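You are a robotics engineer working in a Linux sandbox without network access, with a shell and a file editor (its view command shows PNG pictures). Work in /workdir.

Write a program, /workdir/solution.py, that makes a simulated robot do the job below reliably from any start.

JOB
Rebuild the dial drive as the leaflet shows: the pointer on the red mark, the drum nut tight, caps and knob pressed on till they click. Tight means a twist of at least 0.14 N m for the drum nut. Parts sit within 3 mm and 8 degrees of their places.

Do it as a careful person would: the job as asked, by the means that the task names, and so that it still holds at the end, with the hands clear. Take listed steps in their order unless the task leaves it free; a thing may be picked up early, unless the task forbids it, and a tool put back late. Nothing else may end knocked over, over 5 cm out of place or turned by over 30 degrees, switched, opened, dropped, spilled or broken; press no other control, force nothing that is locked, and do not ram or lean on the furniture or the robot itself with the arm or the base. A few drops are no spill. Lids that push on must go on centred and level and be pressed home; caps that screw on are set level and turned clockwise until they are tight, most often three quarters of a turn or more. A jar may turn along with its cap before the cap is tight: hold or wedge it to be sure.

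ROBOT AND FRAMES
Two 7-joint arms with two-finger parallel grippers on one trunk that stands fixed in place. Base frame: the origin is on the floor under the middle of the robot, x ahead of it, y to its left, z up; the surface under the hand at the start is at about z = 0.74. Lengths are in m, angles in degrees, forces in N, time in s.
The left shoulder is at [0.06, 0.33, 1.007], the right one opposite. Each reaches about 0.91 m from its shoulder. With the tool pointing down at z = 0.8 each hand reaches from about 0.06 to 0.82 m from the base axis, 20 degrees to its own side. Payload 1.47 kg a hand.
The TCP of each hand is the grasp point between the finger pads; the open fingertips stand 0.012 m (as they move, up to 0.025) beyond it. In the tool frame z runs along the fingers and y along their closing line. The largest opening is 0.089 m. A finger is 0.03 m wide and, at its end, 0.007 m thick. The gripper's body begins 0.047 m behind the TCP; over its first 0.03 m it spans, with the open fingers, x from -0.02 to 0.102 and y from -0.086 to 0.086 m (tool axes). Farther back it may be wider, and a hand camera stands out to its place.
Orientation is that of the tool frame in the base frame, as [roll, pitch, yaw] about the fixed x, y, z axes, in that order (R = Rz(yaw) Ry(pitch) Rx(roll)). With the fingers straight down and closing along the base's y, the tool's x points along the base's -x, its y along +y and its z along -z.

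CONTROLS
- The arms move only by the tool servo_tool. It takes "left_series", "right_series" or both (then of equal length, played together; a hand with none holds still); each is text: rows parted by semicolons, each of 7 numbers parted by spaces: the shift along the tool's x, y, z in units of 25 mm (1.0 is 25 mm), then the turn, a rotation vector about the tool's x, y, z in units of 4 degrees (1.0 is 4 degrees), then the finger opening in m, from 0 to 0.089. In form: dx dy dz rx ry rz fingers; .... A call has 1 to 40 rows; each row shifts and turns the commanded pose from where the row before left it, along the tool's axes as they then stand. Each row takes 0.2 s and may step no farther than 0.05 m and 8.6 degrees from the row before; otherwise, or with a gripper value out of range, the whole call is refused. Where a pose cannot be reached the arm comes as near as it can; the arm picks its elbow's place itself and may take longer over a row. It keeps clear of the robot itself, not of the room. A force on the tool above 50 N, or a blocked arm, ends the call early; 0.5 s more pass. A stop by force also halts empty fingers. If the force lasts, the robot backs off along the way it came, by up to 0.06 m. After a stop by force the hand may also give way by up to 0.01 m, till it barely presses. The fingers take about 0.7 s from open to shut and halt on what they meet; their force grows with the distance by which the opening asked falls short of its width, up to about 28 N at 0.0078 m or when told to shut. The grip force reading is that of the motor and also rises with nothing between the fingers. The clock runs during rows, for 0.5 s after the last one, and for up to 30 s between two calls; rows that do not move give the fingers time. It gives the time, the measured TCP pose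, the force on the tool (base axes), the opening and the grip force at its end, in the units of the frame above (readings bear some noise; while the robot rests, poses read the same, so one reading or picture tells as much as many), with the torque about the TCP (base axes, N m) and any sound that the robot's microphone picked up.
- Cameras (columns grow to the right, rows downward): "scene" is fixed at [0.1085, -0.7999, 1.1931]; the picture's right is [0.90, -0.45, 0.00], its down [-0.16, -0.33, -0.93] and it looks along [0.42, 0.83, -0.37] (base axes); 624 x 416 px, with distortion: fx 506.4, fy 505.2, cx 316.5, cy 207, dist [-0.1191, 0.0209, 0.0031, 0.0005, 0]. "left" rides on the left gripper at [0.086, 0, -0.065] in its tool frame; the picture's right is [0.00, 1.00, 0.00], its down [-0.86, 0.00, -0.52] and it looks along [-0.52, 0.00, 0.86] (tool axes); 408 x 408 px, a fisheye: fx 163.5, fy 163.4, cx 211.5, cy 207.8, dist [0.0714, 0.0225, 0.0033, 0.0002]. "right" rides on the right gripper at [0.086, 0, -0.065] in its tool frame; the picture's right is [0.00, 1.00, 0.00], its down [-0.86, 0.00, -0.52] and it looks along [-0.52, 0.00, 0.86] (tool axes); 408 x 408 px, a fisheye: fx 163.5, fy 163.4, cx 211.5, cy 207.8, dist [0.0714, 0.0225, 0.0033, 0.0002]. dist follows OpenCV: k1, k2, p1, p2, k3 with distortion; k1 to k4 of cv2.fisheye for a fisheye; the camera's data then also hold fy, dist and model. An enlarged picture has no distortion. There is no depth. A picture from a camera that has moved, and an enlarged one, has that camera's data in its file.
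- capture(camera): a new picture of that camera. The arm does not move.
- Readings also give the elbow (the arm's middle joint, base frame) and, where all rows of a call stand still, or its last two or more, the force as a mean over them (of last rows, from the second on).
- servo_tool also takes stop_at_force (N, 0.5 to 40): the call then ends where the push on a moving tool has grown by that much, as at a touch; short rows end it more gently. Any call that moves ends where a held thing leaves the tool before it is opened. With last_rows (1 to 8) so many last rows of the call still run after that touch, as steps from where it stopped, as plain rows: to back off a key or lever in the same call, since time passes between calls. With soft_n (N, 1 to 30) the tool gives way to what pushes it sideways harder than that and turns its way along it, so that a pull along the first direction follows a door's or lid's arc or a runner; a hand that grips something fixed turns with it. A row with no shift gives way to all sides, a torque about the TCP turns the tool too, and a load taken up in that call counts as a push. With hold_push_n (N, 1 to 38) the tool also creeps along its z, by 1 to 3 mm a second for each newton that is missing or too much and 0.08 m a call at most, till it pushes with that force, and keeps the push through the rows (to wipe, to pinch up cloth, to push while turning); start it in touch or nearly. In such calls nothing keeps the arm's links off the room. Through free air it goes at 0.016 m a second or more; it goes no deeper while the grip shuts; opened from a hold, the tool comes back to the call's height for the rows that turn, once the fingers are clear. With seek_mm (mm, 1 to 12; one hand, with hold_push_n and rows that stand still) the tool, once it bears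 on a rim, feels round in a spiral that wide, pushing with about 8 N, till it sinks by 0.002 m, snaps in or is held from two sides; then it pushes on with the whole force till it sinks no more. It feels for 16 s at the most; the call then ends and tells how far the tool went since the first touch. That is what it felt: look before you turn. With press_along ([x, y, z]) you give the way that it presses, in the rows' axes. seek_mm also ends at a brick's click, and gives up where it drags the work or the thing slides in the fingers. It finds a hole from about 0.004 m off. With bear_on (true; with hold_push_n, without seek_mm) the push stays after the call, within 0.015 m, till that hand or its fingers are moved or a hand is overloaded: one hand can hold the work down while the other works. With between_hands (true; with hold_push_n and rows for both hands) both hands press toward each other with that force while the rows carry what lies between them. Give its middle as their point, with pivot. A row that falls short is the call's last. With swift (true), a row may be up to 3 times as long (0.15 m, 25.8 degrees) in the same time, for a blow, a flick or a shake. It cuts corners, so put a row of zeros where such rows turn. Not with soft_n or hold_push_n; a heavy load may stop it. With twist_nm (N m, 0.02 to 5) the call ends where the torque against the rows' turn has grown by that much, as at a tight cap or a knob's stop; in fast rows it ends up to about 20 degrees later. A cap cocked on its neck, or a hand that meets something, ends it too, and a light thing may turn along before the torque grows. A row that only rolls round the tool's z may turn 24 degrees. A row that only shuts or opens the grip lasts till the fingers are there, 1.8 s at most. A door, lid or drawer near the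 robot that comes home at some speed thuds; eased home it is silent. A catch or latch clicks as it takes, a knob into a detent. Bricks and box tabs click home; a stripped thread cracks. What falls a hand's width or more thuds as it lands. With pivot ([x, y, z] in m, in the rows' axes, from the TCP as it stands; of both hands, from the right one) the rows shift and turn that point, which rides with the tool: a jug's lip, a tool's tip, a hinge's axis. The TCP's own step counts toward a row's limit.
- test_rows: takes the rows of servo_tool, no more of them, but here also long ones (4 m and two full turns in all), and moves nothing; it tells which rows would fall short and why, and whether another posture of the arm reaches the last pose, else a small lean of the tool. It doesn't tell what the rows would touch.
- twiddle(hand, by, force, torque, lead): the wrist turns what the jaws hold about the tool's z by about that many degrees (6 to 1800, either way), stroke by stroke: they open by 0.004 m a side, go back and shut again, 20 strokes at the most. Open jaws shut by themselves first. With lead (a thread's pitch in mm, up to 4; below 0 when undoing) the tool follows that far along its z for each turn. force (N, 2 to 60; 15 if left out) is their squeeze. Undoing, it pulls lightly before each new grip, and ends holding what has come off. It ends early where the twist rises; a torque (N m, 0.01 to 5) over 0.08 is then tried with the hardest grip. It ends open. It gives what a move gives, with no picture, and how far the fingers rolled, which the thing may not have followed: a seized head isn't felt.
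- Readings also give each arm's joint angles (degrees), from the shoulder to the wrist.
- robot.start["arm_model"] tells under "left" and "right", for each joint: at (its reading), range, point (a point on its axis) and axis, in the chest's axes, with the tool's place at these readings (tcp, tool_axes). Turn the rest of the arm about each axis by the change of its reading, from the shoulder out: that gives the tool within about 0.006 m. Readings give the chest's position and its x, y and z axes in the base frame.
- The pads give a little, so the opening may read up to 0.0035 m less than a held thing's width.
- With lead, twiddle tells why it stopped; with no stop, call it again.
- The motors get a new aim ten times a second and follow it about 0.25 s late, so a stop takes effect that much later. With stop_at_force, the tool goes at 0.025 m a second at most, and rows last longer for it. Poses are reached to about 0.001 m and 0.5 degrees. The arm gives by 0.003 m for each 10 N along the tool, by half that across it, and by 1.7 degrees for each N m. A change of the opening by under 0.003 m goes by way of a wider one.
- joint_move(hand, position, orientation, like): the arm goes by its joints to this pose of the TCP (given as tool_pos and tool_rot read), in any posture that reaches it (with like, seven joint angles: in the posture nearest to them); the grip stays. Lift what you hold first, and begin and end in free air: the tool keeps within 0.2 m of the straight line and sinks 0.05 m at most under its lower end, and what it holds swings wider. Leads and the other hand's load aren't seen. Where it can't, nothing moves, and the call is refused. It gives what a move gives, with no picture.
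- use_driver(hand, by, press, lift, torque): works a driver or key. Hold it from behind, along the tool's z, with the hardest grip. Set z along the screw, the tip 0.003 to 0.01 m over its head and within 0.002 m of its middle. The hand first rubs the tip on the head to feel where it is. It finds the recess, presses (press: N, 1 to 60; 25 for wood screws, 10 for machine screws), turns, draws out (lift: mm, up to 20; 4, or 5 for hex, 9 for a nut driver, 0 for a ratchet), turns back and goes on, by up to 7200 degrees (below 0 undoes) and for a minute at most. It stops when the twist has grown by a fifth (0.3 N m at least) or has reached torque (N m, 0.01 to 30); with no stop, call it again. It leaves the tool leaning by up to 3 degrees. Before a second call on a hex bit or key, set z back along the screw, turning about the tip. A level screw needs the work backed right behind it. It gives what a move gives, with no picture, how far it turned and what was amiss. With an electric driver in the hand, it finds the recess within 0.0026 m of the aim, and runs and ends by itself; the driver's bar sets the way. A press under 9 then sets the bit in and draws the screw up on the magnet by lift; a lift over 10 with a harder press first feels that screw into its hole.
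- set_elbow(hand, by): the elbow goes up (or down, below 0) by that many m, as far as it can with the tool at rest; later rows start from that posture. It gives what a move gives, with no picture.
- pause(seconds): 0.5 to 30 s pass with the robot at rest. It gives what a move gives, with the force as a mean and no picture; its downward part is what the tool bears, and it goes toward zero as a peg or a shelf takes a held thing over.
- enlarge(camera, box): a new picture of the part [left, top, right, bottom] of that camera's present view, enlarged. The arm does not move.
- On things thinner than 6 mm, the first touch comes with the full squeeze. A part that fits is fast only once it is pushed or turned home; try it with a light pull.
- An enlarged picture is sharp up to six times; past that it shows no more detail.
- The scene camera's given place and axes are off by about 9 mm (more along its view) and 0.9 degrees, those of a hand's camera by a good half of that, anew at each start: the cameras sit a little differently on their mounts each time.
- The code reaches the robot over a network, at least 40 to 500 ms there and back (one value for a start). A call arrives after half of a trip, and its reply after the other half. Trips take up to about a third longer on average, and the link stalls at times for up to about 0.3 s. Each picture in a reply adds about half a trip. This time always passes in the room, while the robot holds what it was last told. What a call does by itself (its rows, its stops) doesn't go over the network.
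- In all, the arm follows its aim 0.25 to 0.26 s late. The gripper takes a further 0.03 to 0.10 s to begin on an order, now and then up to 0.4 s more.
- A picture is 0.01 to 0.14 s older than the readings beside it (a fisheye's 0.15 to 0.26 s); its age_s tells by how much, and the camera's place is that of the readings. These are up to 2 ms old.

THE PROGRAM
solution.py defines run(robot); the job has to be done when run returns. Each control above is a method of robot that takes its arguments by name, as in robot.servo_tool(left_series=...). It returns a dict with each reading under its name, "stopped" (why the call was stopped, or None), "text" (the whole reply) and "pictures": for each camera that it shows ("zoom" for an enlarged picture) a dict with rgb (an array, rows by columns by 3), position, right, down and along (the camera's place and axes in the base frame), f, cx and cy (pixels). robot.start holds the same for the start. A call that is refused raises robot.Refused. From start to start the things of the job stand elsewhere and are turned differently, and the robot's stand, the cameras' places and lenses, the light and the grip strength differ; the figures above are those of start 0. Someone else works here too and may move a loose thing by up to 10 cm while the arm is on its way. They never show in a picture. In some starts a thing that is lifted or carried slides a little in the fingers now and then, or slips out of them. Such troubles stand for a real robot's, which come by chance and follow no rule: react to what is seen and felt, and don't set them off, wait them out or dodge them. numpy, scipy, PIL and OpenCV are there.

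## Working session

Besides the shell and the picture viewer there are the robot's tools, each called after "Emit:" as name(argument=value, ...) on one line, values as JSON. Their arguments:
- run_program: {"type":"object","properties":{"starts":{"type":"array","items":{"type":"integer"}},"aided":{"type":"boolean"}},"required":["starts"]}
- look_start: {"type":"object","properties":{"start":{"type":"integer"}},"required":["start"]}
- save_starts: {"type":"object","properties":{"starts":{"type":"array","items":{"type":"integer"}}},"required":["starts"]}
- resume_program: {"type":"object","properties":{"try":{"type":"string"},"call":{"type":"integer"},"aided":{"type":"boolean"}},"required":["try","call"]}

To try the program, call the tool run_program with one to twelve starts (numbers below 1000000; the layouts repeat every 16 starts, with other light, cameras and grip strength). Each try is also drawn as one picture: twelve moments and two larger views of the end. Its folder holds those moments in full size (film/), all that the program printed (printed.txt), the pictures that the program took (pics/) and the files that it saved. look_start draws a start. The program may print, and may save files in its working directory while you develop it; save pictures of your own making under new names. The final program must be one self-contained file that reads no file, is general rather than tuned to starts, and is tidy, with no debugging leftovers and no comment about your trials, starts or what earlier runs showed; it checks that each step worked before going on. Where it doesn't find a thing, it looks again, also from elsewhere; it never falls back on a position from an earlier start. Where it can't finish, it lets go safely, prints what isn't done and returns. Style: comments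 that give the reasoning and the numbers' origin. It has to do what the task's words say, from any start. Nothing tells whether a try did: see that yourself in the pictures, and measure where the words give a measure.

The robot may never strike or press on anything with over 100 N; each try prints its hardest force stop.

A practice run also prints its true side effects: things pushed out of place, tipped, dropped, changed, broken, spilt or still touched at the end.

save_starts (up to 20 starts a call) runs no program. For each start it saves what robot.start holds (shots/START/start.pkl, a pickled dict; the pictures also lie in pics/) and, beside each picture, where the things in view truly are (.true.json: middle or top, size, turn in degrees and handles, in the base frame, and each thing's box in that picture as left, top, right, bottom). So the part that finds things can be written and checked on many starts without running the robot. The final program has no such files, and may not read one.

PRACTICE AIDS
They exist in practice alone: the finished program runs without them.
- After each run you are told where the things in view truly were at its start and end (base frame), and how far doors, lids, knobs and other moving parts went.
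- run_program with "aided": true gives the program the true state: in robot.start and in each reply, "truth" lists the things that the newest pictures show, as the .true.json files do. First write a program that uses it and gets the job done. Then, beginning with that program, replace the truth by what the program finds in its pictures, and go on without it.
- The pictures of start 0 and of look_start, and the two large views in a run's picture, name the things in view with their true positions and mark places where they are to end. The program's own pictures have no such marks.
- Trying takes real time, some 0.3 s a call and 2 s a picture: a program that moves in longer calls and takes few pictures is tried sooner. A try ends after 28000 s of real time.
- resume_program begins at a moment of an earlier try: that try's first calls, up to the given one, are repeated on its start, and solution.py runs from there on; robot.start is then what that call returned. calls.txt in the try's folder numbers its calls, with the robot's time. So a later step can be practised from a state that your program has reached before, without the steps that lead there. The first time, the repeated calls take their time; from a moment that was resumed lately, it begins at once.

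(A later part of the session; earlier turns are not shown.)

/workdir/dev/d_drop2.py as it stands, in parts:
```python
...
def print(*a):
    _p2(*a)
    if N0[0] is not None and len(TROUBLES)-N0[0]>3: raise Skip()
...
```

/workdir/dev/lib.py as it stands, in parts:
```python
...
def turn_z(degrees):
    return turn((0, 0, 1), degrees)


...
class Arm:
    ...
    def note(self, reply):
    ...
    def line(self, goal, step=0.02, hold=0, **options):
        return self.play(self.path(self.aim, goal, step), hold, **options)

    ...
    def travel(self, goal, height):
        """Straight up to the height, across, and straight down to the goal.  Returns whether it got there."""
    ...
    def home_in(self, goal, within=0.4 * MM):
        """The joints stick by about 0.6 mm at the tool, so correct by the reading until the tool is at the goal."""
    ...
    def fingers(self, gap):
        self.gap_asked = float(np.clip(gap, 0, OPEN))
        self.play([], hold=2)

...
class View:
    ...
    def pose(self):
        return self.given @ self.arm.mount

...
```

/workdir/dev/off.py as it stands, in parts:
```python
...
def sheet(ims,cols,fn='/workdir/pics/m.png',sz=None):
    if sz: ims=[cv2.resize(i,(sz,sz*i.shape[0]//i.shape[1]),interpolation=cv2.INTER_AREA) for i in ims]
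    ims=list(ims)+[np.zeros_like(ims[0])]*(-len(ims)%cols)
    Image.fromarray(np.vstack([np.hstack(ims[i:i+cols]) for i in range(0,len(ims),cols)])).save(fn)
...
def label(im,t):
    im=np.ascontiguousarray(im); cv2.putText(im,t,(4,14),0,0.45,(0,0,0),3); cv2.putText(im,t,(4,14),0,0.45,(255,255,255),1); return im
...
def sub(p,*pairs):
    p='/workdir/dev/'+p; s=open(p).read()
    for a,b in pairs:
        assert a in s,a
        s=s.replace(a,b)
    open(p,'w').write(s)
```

```bash
cd /workdir; cat dev/build.sh; cat dev/off.py; ls dev; ls runs/049_start192/pics | grep zoom.png | tail -30; sed -n 478,600p runs/049_start192/calls.txt | tr '\n' ';' | cut -c1-3500
```

```text
#!/bin/bash
# build.sh [driver]: concatenates src (and a dev driver that overrides run)
cd /workdir/dev; cat src/*.py > lib.py; cat lib.py "$@" > ../solution.py; python3 -m py_compile ../solution.py
"""offline helpers"""
import json,glob,pickle,time,sys
import numpy as np, cv2
from PIL import Image
from lib import *
np.set_printoptions(precision=2,suppress=True,linewidth=200)
class FakeArm:
    def __init__(s,side): s.side=side; s.mount=np.eye(4); s.pose=np.eye(4); s.gap=.089
def loadview(fn,arm):
    d=json.load(open(fn.replace('.png','.json'))); d['rgb']=np.array(Image.open(fn).convert('RGB'))
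    v=View(d,arm); v.hand=v.given@inv(CAMERA); return v
def sheet(ims,cols,fn='/workdir/pics/m.png',sz=None):
    if sz: ims=[cv2.resize(i,(sz,sz*i.shape[0]//i.shape[1]),interpolation=cv2.INTER_AREA) for i in ims]
    ims=list(ims)+[np.zeros_like(ims[0])]*(-len(ims)%cols)
    Image.fromarray(np.vstack([np.hstack(ims[i:i+cols]) for i in range(0,len(ims),cols)])).save(fn)
def dots(im,px,col=(0,0,255),r=1.0,k=1):
    for u in px:
        if np.all(abs(u)<3000): cv2.circle(im,tuple(((u*k+(k-1)/2)*16).astype(int).tolist()),int(r*16),col,-1,cv2.LINE_AA,4)
def datasets(): return sorted(glob.glob('/workdir/runs/01[12]*/data.pkl'),key=lambda f:int(f.split('start')[1].split('/')[0]))
def loaddata(fn):
    D=pickle.load(open(fn,'rb')); A={s:FakeArm(s) for s in('left','right')}
    for e in D['log']:
        a=A[e['side']]; a.pose=e['hand']; a.gap=e['gap']; e['view']=View(e['pic'],a)
    D['arms']=A; D['n']=int(fn.split('start')[1].split('/')[0]); return D

def caldata(fn):
    D=loaddata(fn); ch,m=pickle.load(open('/workdir/dev/cal.pkl','rb'))[D['n']]; D['ch']=ch
    for s,a in D['arms'].items(): a.mount=m[s]
    return D
def crop(v,P,rad,sz=280,pts=(),cols=((255,0,255),(0,255,255),(255,255,0))):
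    u=v.project(P); k=sz/2/(rad*v.f/np.linalg.norm(P-v.eye))
    M=np.array([[k,0,sz/2-k*u[0]],[0,k,sz/2-k*u[1]]]); im=cv2.warpAffine(v.rgb,M,(sz,sz),flags=cv2.INTER_CUBIC)
    for p,c in zip(pts,cols): dots(im,(v.project(p) if p.shape[-1]==3 else p)@M[:,:2].T+M[:,2],c,1.0)
    return im
KINDS=dict(pulley=PULLEY,cap=CAP,flywheel=FLYWHEEL,drum=DRUM,knob=KNOB,nut=NUT,pointer=POINTER)
def kind(t): return KINDS[t['name'].split()[-1]]
def flat_truth(t,D):
    z=D['ch'][2,3]-.02-(.011 if t['foot_top_z'][0]<.745 else 0)
    P=shift(*t['centre'][:2],z)@turn_z(t['yaw'])
    return Thing(kind(t),P@shift(0,.0095,0) if kind(t) is POINTER else P)
def groups(D):
    G={}
    for e in D['log']:
        if e['tag']=='part': G.setdefault(tuple(e['truth']['centre']),(e['truth'],[]))[1].append(e['view'])
    return list(G.values())
def over(th,v,sz=280,others=()):
    return crop(v,th.middle,th.shape.radius*1.15,sz,[th.edges(v,others)[0]])
def bench_of(D):
    V=[e['view'] for e in D['log'] if e['tag']=='over']
    try: B=pickle.load(open('/workdir/dev/boards.pkl','rb'))[D['n']]
    except Exception: B=find_board(V,D['ch'])
    return Bench(D['ch'],B),V
def parts_truth(D): return [t for t in D['things'] if t['name'].split()[-1] in KINDS]
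def rundata(run,start):
    D=pickle.load(open(f'/workdir/runs/{run:03d}_start{start}/data.pkl','rb'))
    for e in D['log']:
        a=FakeArm(e['side']); a.pose=e['hand']; a.gap=e['gap']; a.mount=e['mount']; e['view']=View(e['pic'],a)
        e['held']=e['load'] and Thing(KINDS[e['load'][0]],e['hand']@e['load'][1])
    return D
def label(im,t):
    im=np.ascontiguousarray(im); cv2.putText(im,t,(4,14),0,0.45,(0,0,0),3); cv2.putText(im,t,(4,14),0,0.45,(255,255,255),1); return im
def full(v,pts=(),sz=400,cols=((255,0,255),(0,255,255),(255,255,0))):
    k=sz/v.rgb.shape[1]; im=cv2.resize(v.rgb,(sz,sz),interpolation=cv2.INTER_AREA if k<1 else cv2.INTER_CUBIC)
    for p,c in zip(pts,cols): dots(im,v.project(p),c,1.0,k)
    return im
def sub(p,*pairs):
    p='/workdir/dev/'+p; s=open(p).read()
    for a,b in pairs:
        assert a in s,a
        s=s.replace(a,b)
    open(p,'w').write(s)
M.pkl
ba.pkl
ba2.pkl
boards.pkl
build.sh
cal.pkl
chk.py
ctx.sh
d_b.py
d_common.py
d_ctr.py
d_data.py
d_drop.py
d_drop2.py
d_gut.py
d_lim.py
d_log.py
d_nut.py
d_peek.py
d_phys.py
d_raw.py
d_reach.py
d_side.py
d_survey.py
d_torque.py
e40.py
e41.py
e42.py
e43.py
e44.py
ed.py
endchk.py
geo.py
lib.py
lib0.py
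mont.py
o0.txt
o1.txt
off.py
posts.pkl
sol_020.py
sol_026.py
sol_036.py
sol_041.py
sol_048.py
span.sh
src
src_026
src_035
src_040
src_046
t1.py
t10.py
t11.py
t12.py
t13.py
t14.py
t15.py
t16.py
t17.py
t18.py
t19.py
t2.py
t20.py
t21.py
t22.py
t23.py
t24.py
t25.py
t26.py
t27.py
t28.py
t29.py
t2lib.py
t3.py
t30.py
t31.py
t32.py
t33.py
t34.py
t35.py
t36.py
t37.py
t38.py
t39.py
t4.py
t41.py
t42.py
t43.py
t44.py
t45.py
t46.py
t47.py
t48.py
t49.py
t5.py
t50.py
t51.py
t52.py
t53.py
t54.py
t55.py
t56.py
t57.py
t58.py
t59.py
t6.py
t60.py
t61.py
t62.py
t63.py
t7.py
t8.py
t9.py
485_zoom.png
489_zoom.png
502_zoom.png
503_zoom.png
516_zoom.png
517_zoom.png
521_zoom.png
529_zoom.png
530_zoom.png
545_zoom.png
546_zoom.png
557_zoom.png
558_zoom.png
574_zoom.png
575_zoom.png
588_zoom.png
589_zoom.png
600_zoom.png
601_zoom.png
615_zoom.png
616_zoom.png
630_zoom.png
631_zoom.png
645_zoom.png
646_zoom.png
656_zoom.png
657_zoom.png
662_zoom.png
665_zoom.png
666_zoom.png
478 781.4 s pause;479 781.5 s enlarge;480 781.8 s enlarge;481 783.2 s servo_tool;482 784.5 s servo_tool;483 785.5 s servo_tool;484 786.6 s servo_tool;485 787.7 s servo_tool;486 788.8 s servo_tool;487 789.8 s servo_tool;488 791.1 s pause;489 793.6 s servo_tool;490 794.6 s servo_tool;491 796.0 s servo_tool;492 797.3 s servo_tool;493 798.5 s servo_tool;494 799.8 s pause;495 800.0 s enlarge;496 800.2 s enlarge;497 801.8 s servo_tool;498 802.8 s servo_tool;499 804.0 s servo_tool;500 805.0 s servo_tool;501 806.5 s servo_tool;502 807.6 s servo_tool;503 869.8 s twiddle;504 871.1 s servo_tool;505 872.4 s pause;506 872.6 s enlarge;507 872.9 s enlarge;508 881.7 s servo_tool;509 882.8 s servo_tool;510 883.9 s servo_tool;511 884.9 s servo_tool;512 886.0 s servo_tool;513 887.0 s servo_tool;514 888.5 s servo_tool;515 889.6 s servo_tool;516 890.6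 s servo_tool;517 891.7 s servo_tool;518 892.9 s servo_tool;519 964.4 s twiddle;520 965.7 s servo_tool;521 966.9 s pause;522 967.1 s enlarge;523 967.4 s enlarge;524 973.8 s servo_tool;525 974.9 s servo_tool;526 976.4 s servo_tool;527 977.5 s servo_tool;528 978.6 s servo_tool;529 979.6 s servo_tool;530 980.7 s servo_tool;531 981.8 s servo_tool;532 1041.6 s twiddle;533 1042.9 s servo_tool;534 1044.2 s pause;535 1044.4 s enlarge;536 1044.6 s enlarge;537 1053.4 s servo_tool;538 1054.5 s servo_tool;539 1056.0 s servo_tool;540 1057.0 s servo_tool;541 1058.1 s servo_tool;542 1059.2 s servo_tool;543 1125.7 s twiddle;544 1127.0 s servo_tool;545 1128.3 s pause;546 1128.5 s enlarge;547 1128.8 s enlarge;548 1137.9 s servo_tool;549 1139.8 s servo_tool;550 1140.8 s servo_tool;551 1142.3 s servo_tool;552 1143.3 s servo_tool;553 1144.5 s servo_tool;554 1145.5 s servo_tool;555 1146.6 s servo_tool;556 1147.7 s servo_tool;557 1211.7 s twiddle;558 1213.0 s servo_tool;559 1214.3 s pause;560 1214.4 s enlarge;561 1214.7 s enlarge;562 1221.2 s servo_tool;563 1222.3 s servo_tool;564 1223.4 s servo_tool;565 1224.8 s servo_tool;566 1225.9 s servo_tool;567 1227.0 s servo_tool;568 1228.0 s servo_tool;569 1229.1 s servo_tool;570 1230.2 s servo_tool;571 1294.6 s twiddle;572 1295.9 s servo_tool;573 1297.2 s pause;574 1297.4 s enlarge;575 1297.6 s enlarge;576 1300.5 s servo_tool;577 1301.9 s servo_tool;578 1302.9 s servo_tool;579 1304.5 s servo_tool;580 1305.5 s servo_tool;581 1306.6 s servo_tool;582 1307.7 s servo_tool;583 1308.8 s servo_tool;584 1309.8 s servo_tool;585 1377.3 s twiddle;586 1378.6 s servo_tool;587 1379.9 s pause;588 1380.1 s enlarge;589 1380.3 s enlarge;590 1385.7 s servo_tool;591 1387.2 s servo_tool;592 1388.5 s servo_tool;593 1389.7 s servo_tool;594 1390.8 s servo_tool;595 1391.8 s servo_tool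;596 1401.2 s twiddle;597 1402.5 s servo_tool;598 1403.7 s pause;599 1403.9 s enlarge;600 1404.1 s enlarge;
```

```bash
cd /workdir/dev; python3 - <<'EOF'
from off import *
ims=[]
for n in (529,545,557,574,588,600,615,630,645,656):
    im=np.array(Image.open(f'/workdir/runs/049_start192/pics/{n}_zoom.png').convert('RGB'))
    ims.append(label(cv2.resize(im,(300,300),interpolation=cv2.INTER_AREA),str(n)))
sheet(ims,5)
EOF
cat d_torque.py; echo ------; cat d_nut.py; echo -----; cat d_peek.py; echo ----; cat d_common.py
```

```text
def torque_test(robot):
    f=F[0]
    if +f.missing: return
    step=steps_of_leaflet(f.bench.chassis)[-1]; seat=f.seat(step)
    point=np.r_[seat[:2,3],seat[2,3]+6.5*MM+fingertip(.022)]
    arm,hand=f.best_frame(lambda arm:[hand_frame(point,arm.yaw_for(point,50))],.034)
    arm.gap_asked=.034; f.go(arm,shift(z=.015)@hand); arm.line(hand,.004,stop_at_force=6); arm.home_in(hand,.35*MM)
    def rd():
        r=arm.note(robot.pause(seconds=1.0)); t=r[arm.side+'_torque'][2]
        y=[x['yaw'] for x in robot.enlarge(camera=arm.side,box=[170,170,250,250])['truth'] if 'nut' in x['name']]
        return t,y
    out=[rd()]; arm.fingers(0); out.append(rd())
    for k in range(9):
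        arm.line(arm.aim@turn_z(4.0)); t=arm.reply[arm.side+'_torque'][2]; out.append((t,rd()[1]))
    say('TORQUE',out); arm.fingers(.034); arm.line(shift(z=.05)@arm.aim)
def _both(robot): _run(robot); torque_test(robot)
def run(robot): wrapped(_both,robot)
------

LIMIT=620; MAXT=2
def rebuild(s):
    s.persist(s.get_bearings); s.persist(s.survey)
    steps=steps_of_leaflet(s.bench.chassis)
    s.do(steps[6]); TROUBLES.clear()
    seat=s.seat(steps[-1])
    for k in range(8):
        try:
            th=s.find(NUT)
            if th.standing and s.bench.off_board(th.middle)<0: say('RESULT ok',k,len(TROUBLES)); _print('RESULT ok',k,len(TROUBLES)); return
            arm,direct=s.pick(th,seat); s.set_down(arm)
        except Trouble as e:
            print(e); s.free_hands()
            if not any(t.shape is NUT for t in s.bench.loose): s.survey()
Fitter.rebuild=rebuild
Fitter.withdraw=lambda s:None
_ev=Thing.evidence
def ev(t,V,o=()):
    r=_ev(t,V,o)
    import sys
    if sys._getframe(1).f_code.co_name=='pick': say('      last view',tell(t),'%.2f'%r)
    return r
Thing.evidence=ev
-----

np.set_printoptions(precision=2,suppress=True,linewidth=200)
def tr(r):
    T=r.get('truth') or []
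    c=[t for t in T if 'chassis' in t['name']]; p=[t for t in T if 'pointer' in t['name']]
    if c and p:
        c,p=c[0],p[0]; return ((np.array(p['centre'])-c['centre'])@turn_z(c['yaw'])[:3,:3]*1000).round(1),p['tilt'],p['yaw'],c['yaw']
def run(robot):
    arms=[Arm(robot,s) for s in('left','right')]
    a=min(arms,key=lambda a:a.pose[2,3]); a.gap_asked=0
    def show(tag):
        f=a.force; t=a.reply[a.side+'_torque']; st=a.reply.get('stopped')
        r=robot.capture(camera=a.side)
        print(tag,a.side,(a.pose[:3,3]*1000).round(1),f,t,bool(st),tr(r))
    print(a.joints,a.reply[a.side+'_tool_rot'])
    show('start')
    z=a.pose[2,3]
    a.line(shift(z=-.0165)@a.aim,0.002,stop_at_force=5); show('lower'); print(a.reply['stopped'])
    a.rest(); show('rest')
    a.look(apply(a.pose,(0,0,.02)),.04)
    a.line(shift(z=z-.0165-a.aim[2,3])@a.aim,0.002,stop_at_force=5); show('lower again')
    a.look(apply(a.pose,(0,0,.02)),.04)
----

import pickle, time
np.set_printoptions(precision=2,suppress=True,linewidth=200)
def truth(reply,name): return [t for t in reply['truth'] if name in t['name']]
def park(a,first=False):
    p=(0.36,a.sign*0.42,1.02); g=hand_frame(p,a.yaw_for(p,40))
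    if first: a.reset_posture(g)
    else: a.travel(g,0.92)
def calib(a,ch,S):
    for roll,lean,dist in ((30,0,.21),(30,-22,.2),(90,0,.2),(150,0,.21),(60,15,.21)):
        T=apply(ch,DIAL_MIDDLE)
        g=a.frame_to_see(T,dist,roll,lean)
        for _ in range(20):
            if a.stretch(g)<.62: break
            g=shift(*unit((a.shoulder-g[:3,3])*(1,1,0))*.01)@g
        a.travel(g,.88); v=a.look(T,.1)
        sc,fr=search_dial(v,ch[:3,3],.025,heading(ch[:3,0])+np.arange(-6,6.1,1),.001)
        m=lock_on_dial(v,fr)
        if m: S.append((v,m)); ch,e=calibrate(fr if len(S)==1 else ch,S)
    print('calib',ch[:3,3]*1000,heading(ch[:3,0]),a.mount[:3,3]*1000,np.degrees(rotvec(a.mount)),np.array(e))
    return ch
def show(a,tag):
    r=a.reply
    print(tag,'t%.1f'%r['clock'],a.pose[:3,3]*1000,'F',a.force,'T',a.torque,'gap',a.gap,r[a.side+'_gripper_force'],(r['stopped'] or '')[:70],{k:v for k,v in r.items() if not k.startswith(('left','right','chest','stopped')) and k not in('text','truth','pictures','clock','stopped')})
LOG=[]
def keep(tag,v,**k):
    LOG.append(dict(tag=tag,side=v.arm.side,hand=v.hand,gap=v.gap,mount=v.arm.mount.copy(),pic=dict(rgb=v.rgb,f=v.f,cx=v.middle[0],cy=v.middle[1],position=v.given[:3,3],right=v.given[:3,0],down=v.given[:3,1],along=v.given[:3,2]),**k))
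```

View /workdir/pics/m.png

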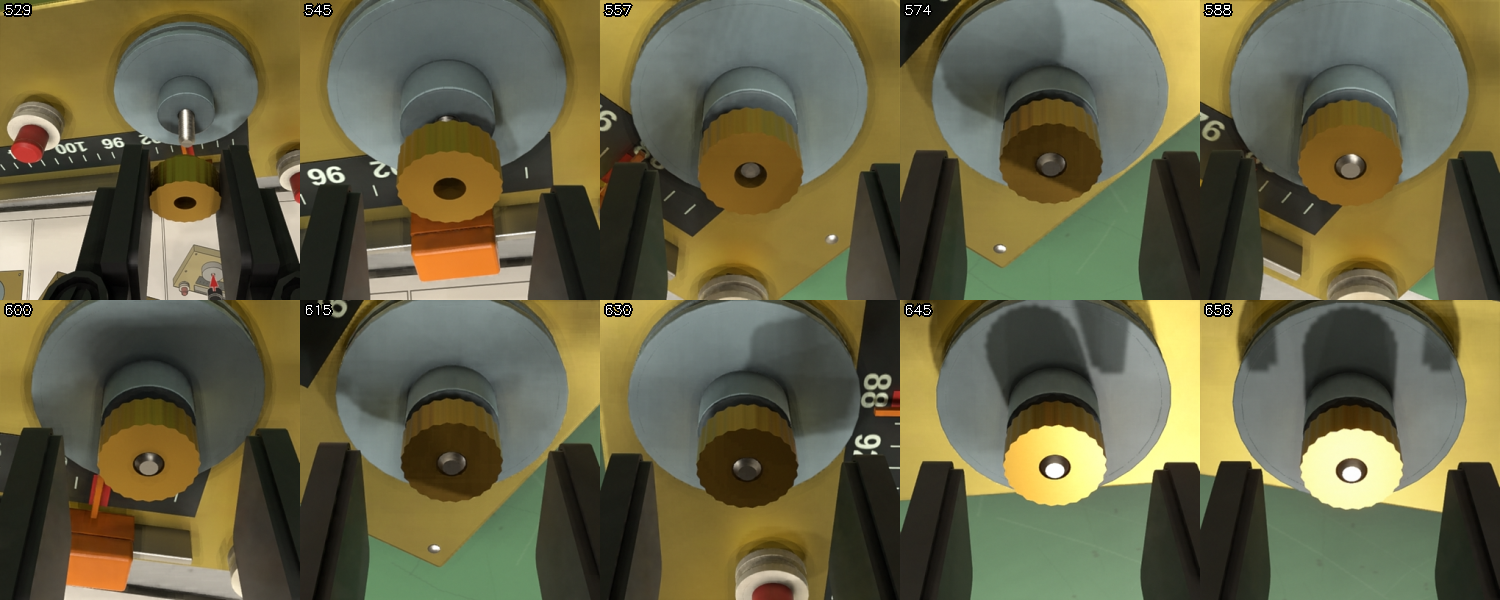

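```bash
cd /workdir/dev; cat > d_tw.py <<'EOF'

np.set_printoptions(precision=2,suppress=True,linewidth=200)
def nut_truth(robot,a):
    T=robot.enlarge(camera=a.side,box=[150,150,270,270]).get('truth') or []
    return [(t['centre'],t['yaw']) for t in T if 'nut' in t['name']]
def tw(robot,a,**k):
    r=a.note(robot.twiddle(hand=a.side,**k)); a.aim=a.pose
    print(k,'t',r['clock'],'STOP',r['stopped'],{x:v for x,v in r.items() if not x.startswith(('left','right','chest','stopped')) and x not in('text','truth','pictures','clock')},a.pose[:3,3]*1000,nut_truth(robot,a))
    return r
def probe(robot,a):
    out=[]; t0=a.note(robot.pause(seconds=1.0))[a.side+'_torque'][2]; a.fingers(0); print('grip',a.reply[a.side+'_gripper_force'],a.gap,'zero',t0)
    for k in range(8):
        a.line(a.aim@turn_z(4.0)); out.append((a.reply[a.side+'_torque'][2],nut_truth(robot,a)[0][1]))
    print('PROBE',out); a.fingers(.034)
def run(robot):
    arms=[Arm(robot,s) for s in('left','right')]
    a=min(arms,key=lambda a:a.pose[2,3]); a.gap_asked=.034
    home=a.pose.copy()
    print(a.side,a.pose[:3,3]*1000,nut_truth(robot,a))
    r=tw(robot,a,by=1800,force=20,torque=.2,lead=1.0); print(r['text'])
    a.gap_asked=.034; a.travel(home,home[2,3]); a.home_in(home)
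    probe(robot,a)
    for k in (dict(by=400,force=20,torque=.2),dict(by=400,force=30,torque=.2),dict(by=400,force=60,torque=.2),dict(by=400,force=20,torque=.17),dict(by=400,force=60,torque=.17),dict(by=150,force=20,torque=.3)):
        a.gap_asked=.034; a.travel(home,home[2,3]); a.home_in(home)
        tw(robot,a,lead=1.0,**k)
EOF
./build.sh d_tw.py
```

```text
(no output)
```

Emit:
resume_program(try="049_start192", call=518, aided=true)

```text
start 192: the program ran to its end; ended at 1189 s after 63 calls; force stops 0; side effects: none; picture: runs/050_start192/film.png
truly, at the start (base frame, m): dial drive chassis middle [0.68, -0.084, 0.781], turned -95.0 degrees; nylon pulley middle [0.622, 0.16, 0.755], turned -165.0 degrees; nylon pulley middle [0.592, 0.114, 0.755], turned 78.0 degrees; nylon pulley middle [0.442, 0.177, 0.744], turned 123.0 degrees; cord drum middle [0.431, -0.326, 0.761], turned 92.0 degrees; zinc flywheel middle [0.557, -0.259, 0.758], turned -84.0 degrees; orange pointer middle [0.498, 0.084, 0.759], turned 96.0 degrees; red axle cap middle [0.452, -0.074, 0.757], turned 106.0 degrees; red axle cap middle [0.459, -0.152, 0.757], turned 121.0 degrees; red axle cap middle [0.605, -0.356, 0.757], turned 109.0 degrees; drum nut middle [0.426, 0.018, 0.757], turned 176.0 degrees; black drive knob middle [0.545, -0.162, 0.761], turned -26.0 degrees; blue t-shirt middle [0.622, 0.338, 0.788]; wash basket middle [0.6, 0.33, 0.765], turned -180.0 degrees; green job board middle [0.585, -0.115, 0.745], turned -90.0 degrees
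truly, at the end (base frame, m): dial drive chassis middle [0.679, -0.084, 0.781], turned -95.0 degrees; nylon pulley middle [0.67, -0.092, 0.781], turned -172.0 degrees; nylon pulley middle [0.713, -0.199, 0.781], turned 22.0 degrees; nylon pulley middle [0.732, 0.024, 0.781], turned 48.0 degrees; cord drum middle [0.665, -0.021, 0.787], turned 114.0 degrees; zinc flywheel middle [0.648, -0.154, 0.782], turned -81.0 degrees; orange pointer middle [0.718, -0.032, 0.782], turned -95.0 degrees; red axle cap middle [0.732, 0.024, 0.792], turned 109.0 degrees; red axle cap middle [0.67, -0.092, 0.792], turned 124.0 degrees; red axle cap middle [0.713, -0.199, 0.792], turned 123.0 degrees; drum nut middle [0.666, -0.021, 0.803], turned 133.0 degrees; black drive knob middle [0.649, -0.154, 0.799], turned -25.0 degrees; green job board middle [0.585, -0.115, 0.745], turned -90.0 degrees; dial drive leaflet middle [0.889, -0.08, 0.873], turned -97.0 degrees; blue t-shirt middle [0.624, 0.346, 0.788]; wash basket middle [0.601, 0.341, 0.765], turned 178.0 degrees
right [665.9 -20.6 831.7] [([0.666, -0.021, 0.806], 34.0)]
{'by': 1800, 'force': 20, 'torque': 0.2, 'lead': 1.0} t 953.2 STOP the twist at the wrist rose to the torque asked for {'fingers rolled': 999.0, 'strokes': 7} [666.2 -20.4 829.4] [([0.666, -0.021, 0.803], 141.0)]
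clock: 953.2
left_tool_pos: [0.2705, 0.5623, 1.0591]
left_tool_rot: [179.9, -0.1, -92.6]
left_wrist_force: [0.0, 1.1, 0.5]
left_mean force: [-0.08, -0.18, 0.09]
left_torque: [0.0, -0.05, 0.04]
left_finger_gap: 0.0353
left_gripper_force: 0.0
left_joint angles: [-29.8, -33.5, -13.4, 131.1, -7.4, 81.8, -132.6]
left_elbow: [-0.0502, 0.2803, 1.2784]
right_tool_pos: [0.6662, -0.0204, 0.8294]
right_tool_rot: [179.5, 0.4, -88.5]
right_wrist_force: [0.2, 0.4, 1.3]
right_mean force: [0.09, -0.12, 0.02]
right_torque: [0.0, 0.0, 0.03]
right_finger_gap: 0.0336
right_gripper_force: 0.0
right_joint angles: [34.2, 52.2, -12.7, 62.8, 11.6, 66.3, 110.1]
right_elbow: [0.283, -0.1935, 1.1431]
chest position: [-0.0001, -0.0001, 1.0071]
chest axes: [[1.0, 0.0, 0.0], [0.0, 1.0, 0.0], [0.0, 0.0, 1.0]]
fingers rolled: 999.0
strokes: 7
stopped: the twist at the wrist rose to the torque asked for
grip 20.6 0.0212 zero -0.02
PROBE [(0.11, 141.0), (0.19, 141.0), (0.13, 140.0), (0.09, 140.0), (0.05, 140.0), (0.04, 140.0), (-0.03, 140.0), (0.07, 140.0)]
{'lead': 1.0, 'by': 400, 'force': 20, 'torque': 0.2} t 1030.6 STOP None {'fingers rolled': 400.0, 'strokes': 6} [665.6 -20.1 830.6] [([0.666, -0.021, 0.803], 137.0)]
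{'lead': 1.0, 'by': 400, 'force': 30, 'torque': 0.2} t 1080.7 STOP None {'fingers rolled': 400.0, 'strokes': 6} [665.8 -20.7 831.4] [([0.666, -0.021, 0.803], 135.0)]
{'lead': 1.0, 'by': 400, 'force': 60, 'torque': 0.2} t 1133.8 STOP None {'fingers rolled': 400.0, 'strokes': 6} [666.  -20.3 831.4] [([0.666, -0.021, 0.803], 134.0)]
{'lead': 1.0, 'by': 400, 'force': 20, 'torque': 0.17} t 1155.0 STOP the twist at the wrist rose to the torque asked for {'fingers rolled': 11.0, 'strokes': 2} [665.6 -20.8 831.3] [([0.666, -0.021, 0.803], 133.0)]
{'lead': 1.0, 'by': 400, 'force': 60, 'torque': 0.17} t 1171.8 STOP the twist at the wrist rose to the torque asked for {'fingers rolled': 11.0, 'strokes': 2} [665.8 -20.8 831.5] [([0.666, -0.021, 0.803], 133.0)]
{'lead': 1.0, 'by': 150, 'force': 20, 'torque': 0.3} t 1189.0 STOP None {'fingers rolled': 150.0, 'strokes': 2} [666.  -20.8 831.4] [([0.666, -0.021, 0.803], 133.0)]
```

```bash
cd /workdir/dev; cp -r src src_048; grep -ln "def tighten" src/*; python3 - <<'EOF'
from off import sub
sub('src/'+__import__('subprocess').check_output("grep -l 'def tighten' src/*",shell=True).decode().strip().split('/')[1],
('''        about all that the pads hold, puts it well past the 0.14 asked for."""
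        down = False
        for _ in range(9):
''','''        or all that the pads hold, puts it well past the 0.14 asked for."""
        down = False
        # Two rounds cover the 6 mm of thread.  Later ones ask for less, as a weak grip of 20 N slips at 0.2 N m.
        for stop_at in (0.2, 0.2, 0.18, 0.17) + (0.16,) * 5:
'''),
("(150, 0.3) if down else (1800, 0.2)","(150, 0.3) if down else (1800, stop_at)"))
EOF
./build.sh; diff ../solution.py sol_048.py; cat d_gut.py; echo ------; cat d_log.py; grep -B1 twiddle ../runs/048_start207/calls.txt
```

```text
src/80_job.py
1920c1920
<         or all that the pads hold, puts it well past the 0.14 asked for."""
---
>         about all that the pads hold, puts it well past the 0.14 asked for."""
1922,1923c1922
<         # Two rounds cover the 6 mm of thread.  Later ones ask for less, as a weak grip of 20 N slips at 0.2 N m.
<         for stop_at in (0.2, 0.2, 0.18, 0.17) + (0.16,) * 5:
---
>         for _ in range(9):
1928c1927
<             by, torque = (150, 0.3) if down else (1800, stop_at)
---
>             by, torque = (150, 0.3) if down else (1800, 0.2)

LIMIT=900; MAXT=3
def rebuild(s):
    s.persist(s.get_bearings); s.persist(s.survey)
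    steps=steps_of_leaflet(s.bench.chassis)
    G=[t for t in s.bench.loose if s.bench.gutter(t.middle) is not None]; say('GUTTER',*map(tell,G))
    if G[0].shape is NUT: s.do(steps[6]); TROUBLES.clear()
    for th in G:
        kind=th.shape; seat=s.seat(next(st for st in steps if st[0] is kind)); p=th.middle
        for k in range(8):
            try:
                th=min((x for x in s.bench.loose if x.shape is kind),key=lambda x:np.linalg.norm(x.middle-p))
                if th.standing and s.bench.off_board(th.middle)<0: say('RESULT ok',k,len(TROUBLES)); _print('RESULT ok',k,len(TROUBLES)); break
                arm,direct=s.pick(th,seat); s.set_down(arm); p=s.look_again(s.bench.loose[-1]).middle
            except Trouble as e:
                print(e); s.free_hands(); s.survey()
    s.see((s.bench.board[0,3],s.bench.board[1,3]+.3,.75),.3,.2)
Fitter.rebuild=rebuild
Fitter.withdraw=lambda s:None
------

# ---- dev logging
import pickle, time, traceback
np.set_printoptions(precision=2,suppress=True,linewidth=200)
LIMIT=3000; MAXT=12; TROUBLES=[]
_print=print
def print(*a): TROUBLES.append(a); say('PRINT',*a); _print(*a)
TEXTS=[]; LOG=[]; TAG=['']; F=[None]; CLOCK=[0.]
def say(*a): open('log.txt','a').write(f"{CLOCK[0]:6.1f} "+' '.join(str(x) for x in a)+'\n')
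def keep(tag,v,**k):
    LOG.append(dict(tag=tag,side=v.arm.side,hand=v.hand,gap=v.gap,mount=v.arm.mount.copy(),t=CLOCK[0],truth=v.truth,pic=dict(rgb=v.rgb,f=v.f,cx=v.middle[0],cy=v.middle[1],position=v.given[:3,3],right=v.given[:3,0],down=v.given[:3,1],along=v.given[:3,2]),**k))
class Spy:
    def __init__(s,r): s.r=r; s.start=r.start; s.Refused=r.Refused; s.last={}; s.n=0
    def __getattr__(s,n):
        f=getattr(s.r,n)
        def g(**k):
            if CLOCK[0]>LIMIT or len(TROUBLES)>MAXT: raise SystemExit('limit')
            r=f(**k); s.last=r; s.n+=1; CLOCK[0]=r.get('clock',CLOCK[0])
            side='left' if 'left_series' in k else 'right' if 'right_series' in k else k.get('hand')
            o={a:b for a,b in k.items() if 'series' not in a and a not in('press_along','hand','position','orientation','like')}
            if side and (set(o)-{'stop_at_force'} or r.get('stopped') or r.get('heard') or TAG[-1]=='make_room'): say(f'      #{s.n}',n.replace('servo_tool',''),side[0],o,'z%.1f'%(r[side+'_tool_pos'][2]*1000),'F',r[side+'_wrist_force'],'gap',r[side+'_finger_gap'],('STOP' if 'as much as was asked' in r['stopped'] else r['stopped'][:120]) if r.get('stopped') else '',r.get('heard') or '',r.get('fingers rolled',''))
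            if 'out of reach' in r['text']: say('SHORT',TAG[-1],[l for l in r['text'].split('\n') if 'out of reach' in l][0][55:])
            if n=='twiddle' or 'seek_mm' in k: say('TEXT',[l for l in r['text'].split('\n') if not l.startswith(('left_','right_','chest','clock'))],r[side+'_torque'])
            return r
        return g
def tell(x):
    if isinstance(x,Thing): return f"<{getattr(x.shape,'name','?')} {(x.middle*1000).round(1)} t{tilt(x.pose):.0f}{'F' if x.flat else ''}>"
    if isinstance(x,Plan): return 'NOPLAN' if x.arm is None else f"Plan {x.cost:.1f}{x.arm.side[0]} w{x.width*1000:.0f} a{180-tilt(x.grip):.0f} h{180-tilt(x.start@x.grip):.0f} r{x.arm.posture(x.start@x.grip)[2]:.0f} x{apply(inv(x.grip),(0,0,.007))[0]*1000:.0f}"
    if isinstance(x,tuple): return '('+' '.join(map(tell,x))+')'
    if isinstance(x,Arm): return x.side[0]
    if isinstance(x,(float,np.floating)): return f'{x:.4g}'
    if isinstance(x,Kind): return x.name
    if isinstance(x,Post): return str((x.foot[:2]*1000).round().astype(int))
    if isinstance(x,np.ndarray): return str((x[:3,3]*1000).round(1)) if x.shape==(4,4) else ''
    return str(x) if x is None or isinstance(x,(bool,int,str)) else ''
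def watch(cls,name,pre=None,post=None):
    f=getattr(cls,name)
    def g(s,*a,**k):
        TAG.append(name); st=pre(s,*a) if pre else None
        try: r=f(s,*a,**k)
        except Exception as e: say('  '*(len(TAG)-2)+name,'RAISED',repr(e)[:200]); raise
        finally: TAG.pop()
        say('  '*(len(TAG)-1)+name,*[tell(x) for x in a[:2]],'->',tell(r),post(s,st,r,*a) if post else '')
        return r
    setattr(cls,name,g)
_look=Arm.look
def look(a,p,r):
    v=_look(a,p,r); v.truth=a.robot.last.get('truth'); b=F[0].bench
    keep(TAG[-1],v,point=np.array(p),load=a.load and (a.load.shape.name,a.load.pose),chassis=b and b.chassis,call=a.robot.n); return v
Arm.look=look
watch(Observer,'get_bearings',post=lambda s,*a:f"ch {tell(s.bench.chassis)} {heading(s.bench.chassis[:3,0]):.1f} mark {s.red_mark*1000:.1f} "+str([(a.mount[:3,3]*1000).round(1) for a in s.arms]))
watch(Observer,'survey',post=lambda s,*a:f"board {tell(s.bench.board)} "+' '.join(map(tell,s.bench.loose)))
for n in('inspect','locate_chassis'): watch(Observer,n)
watch(Observer,'check_seat',post=lambda s,st,r,v,k,seat:r and f"off {((r.pose-seat)[:3,3]*1000).round(1)} ang {apart(r.pose,seat)[1]:.1f} ev {r.evidence(v):.2f}")
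watch(Observer,'check_load',pre=lambda s,a:a.load,post=lambda s,st,r,a:f"moved {((a.load.middle-st.middle)*1000).round(1)} pitch {apart(a.load.pose,st.pose)[1]:.1f}")
_pc=place_chassis
def place_chassis(v,ch,m):
    r=_pc(v,ch,m); say('      chassis seen',((r-ch)[:2,3]*1000).round(2),'%.2f'%wrap(heading(r[:3,0])-heading(ch[:3,0])),len(m[0])); return r
watch(Observer,'glance_at_dial')
_rec=Bench.recognise
def rec(s,k,V,*a):
    r=_rec(s,k,V,*a)
    if TAG[-1]!='survey': say('      recognise',len(V),tell(r))
    return r
Bench.recognise=rec
for n in('plan','pick','drag','grasp','set_down','insert','press','tighten','finish','free_hands','lower'): watch(Fitter,n)
watch(Fitter,'make_room',post=lambda s,*a:str([apply(inv(s.bench.board),r.pose[:3,3]).round(4) for r in s.bench.rims]))
watch(Fitter,'do',post=lambda s,*a:[np.round(a.joints).astype(int) for a in s.out])
_tr=Arm.travel
def tr(a,g,h):
    a0=a.aim; j0=a.reply[a.side+'_joint angles']; r=_tr(a,g,h)
    if not r: say('TRAVEL',tell(a0),tell(g),'h%.3f'%h,'got',tell(a.pose),'ang %.1f'%apart(g,a.pose)[1],'post',[[round(float(x),3) for x in a.posture(q)[1:]] for q in(a0,g)],j0,a.reply[a.side+'_joint angles'])
    return r
watch(Arm,'unwind',pre=lambda s:s.joints,post=lambda s,st,r:f"{s.side} {st} {s.joints}")
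Arm.travel=tr
_Fi=Fitter.__init__
def Fi(s,r): F[0]=s; _Fi(s,r)
Fitter.__init__=Fi
def wrapped(body,robot):
    t0=time.process_time()
    try: body(Spy(robot))
    except BaseException as e: say('EXC',traceback.format_exc()); print('EXC',repr(e))
    b=F[0].bench
    import resource; say('END cpu %.0f rss %d'%(time.process_time()-t0,resource.getrusage(0).ru_maxrss//1024))
    pickle.dump(dict(log=LOG,things=robot.start.get('truth'),chassis=b and b.chassis,board=b and b.board,mounts={a.side:a.mount for a in F[0].arms}),open('data.pkl','wb'))
_run=run
def run(robot): wrapped(_run,robot)
456 734.2 s servo_tool
457 804.8 s twiddle
--
471 820.7 s servo_tool
472 879.9 s twiddle
--
483 892.7 s servo_tool
484 915.1 s twiddle
--
496 930.9 s servo_tool
497 948.1 s twiddle
```

```bash
cd /workdir/dev; cat d_drop2.py; python3 - <<'EOF'
from off import *
import os
ims=[]
for s in sorted(os.listdir('/workdir/shots'),key=int)[:16]:
    f=glob.glob(f'/workdir/shots/{s}/pics/*scene.png')[0]
    ims.append(label(cv2.resize(np.array(Image.open(f).convert('RGB'))[150:,200:],(382,240),interpolation=cv2.INTER_AREA),s))
sheet(ims,4)
EOF
```

```text
LIMIT=3300; MAXT=60
RNG=[None]; SEEN=collections.Counter()
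_do=Fitter.do
class Skip(BaseException): pass
N0=[None]
_p2=print
def print(*a):
    _p2(*a)
    if N0[0] is not None and len(TROUBLES)-N0[0]>3: raise Skip()
def truth_near(s,arm,kind,p):
    arm.look(p,.1); T=[t for t in s.robot.last['truth'] if t['name'].split()[-1]==kind.name]
    return [(((np.array(t['centre'])-s.bench.chassis[:3,3])@s.bench.chassis[:3,:3]*1000).round().tolist(),t['tilt']) for t in T if np.linalg.norm(np.array(t['centre'])-p)<.15]
def scramble(s,step):
    kind=step[0]; R=RNG[0]
    for _ in range(3):
        arm,direct=s.pick(s.find(kind),s.seat(step))
        if direct: break
        s.set_down(arm)
    else: return
    at=s.bench.chassis@shift(R.uniform(-.1,.1),R.uniform(-.01,.03),.052)
    cost,pose=best_poses(Terrain(s.bench),arm,spun(kind,at),0.,arm.width,inv(arm.load.pose)[None])
    s.go(arm,pose[0]@inv(arm.load.pose))
    arm.fingers(arm.width+SPARE); arm.load=None; arm.line(shift(z=.03)@arm.aim,hold=5)
    WHERE[0]=truth_near(s,arm,kind,at[:3,3]-.04*UP); say('SCRAMBLED',kind.name,WHERE[0])
WHERE=[None]
def do(s,step,in_doubt=False):
    if RNG[0] is None: RNG[0]=np.random.default_rng(int(abs(s.robot.start['left_tool_pos'][0])*1e4))
    SEEN[step[0]]+=1
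    if step[0] in (PULLEY,CAP) and SEEN[step[0]]!=3: return _do(s,step)
    try: scramble(s,step)
    except (Trouble,GiveUp) as e: say('scramble failed',repr(e))
    N0[0]=len(TROUBLES); t0=CLOCK[0]
    try: _do(s,step,True); res='ok %.0fs %d'%(CLOCK[0]-t0,len(TROUBLES)-N0[0])
    except (Skip,GiveUp) as e:
        res='FAILED '+repr(e); N0[0]=None; s.missing[step[0]]-=1; s.persist(s.free_hands)
    say('RESULT',step[0].name,res); _print('RESULT',step[0].name,res,WHERE[0])
    N0[0]=None
Fitter.do=do
Fitter.tighten=lambda s,step,nut:True
def rebuild(s):
    s.persist(s.get_bearings); s.persist(s.survey)
    for step in steps_of_leaflet(s.bench.chassis): s.do(step)
Fitter.rebuild=rebuild
```

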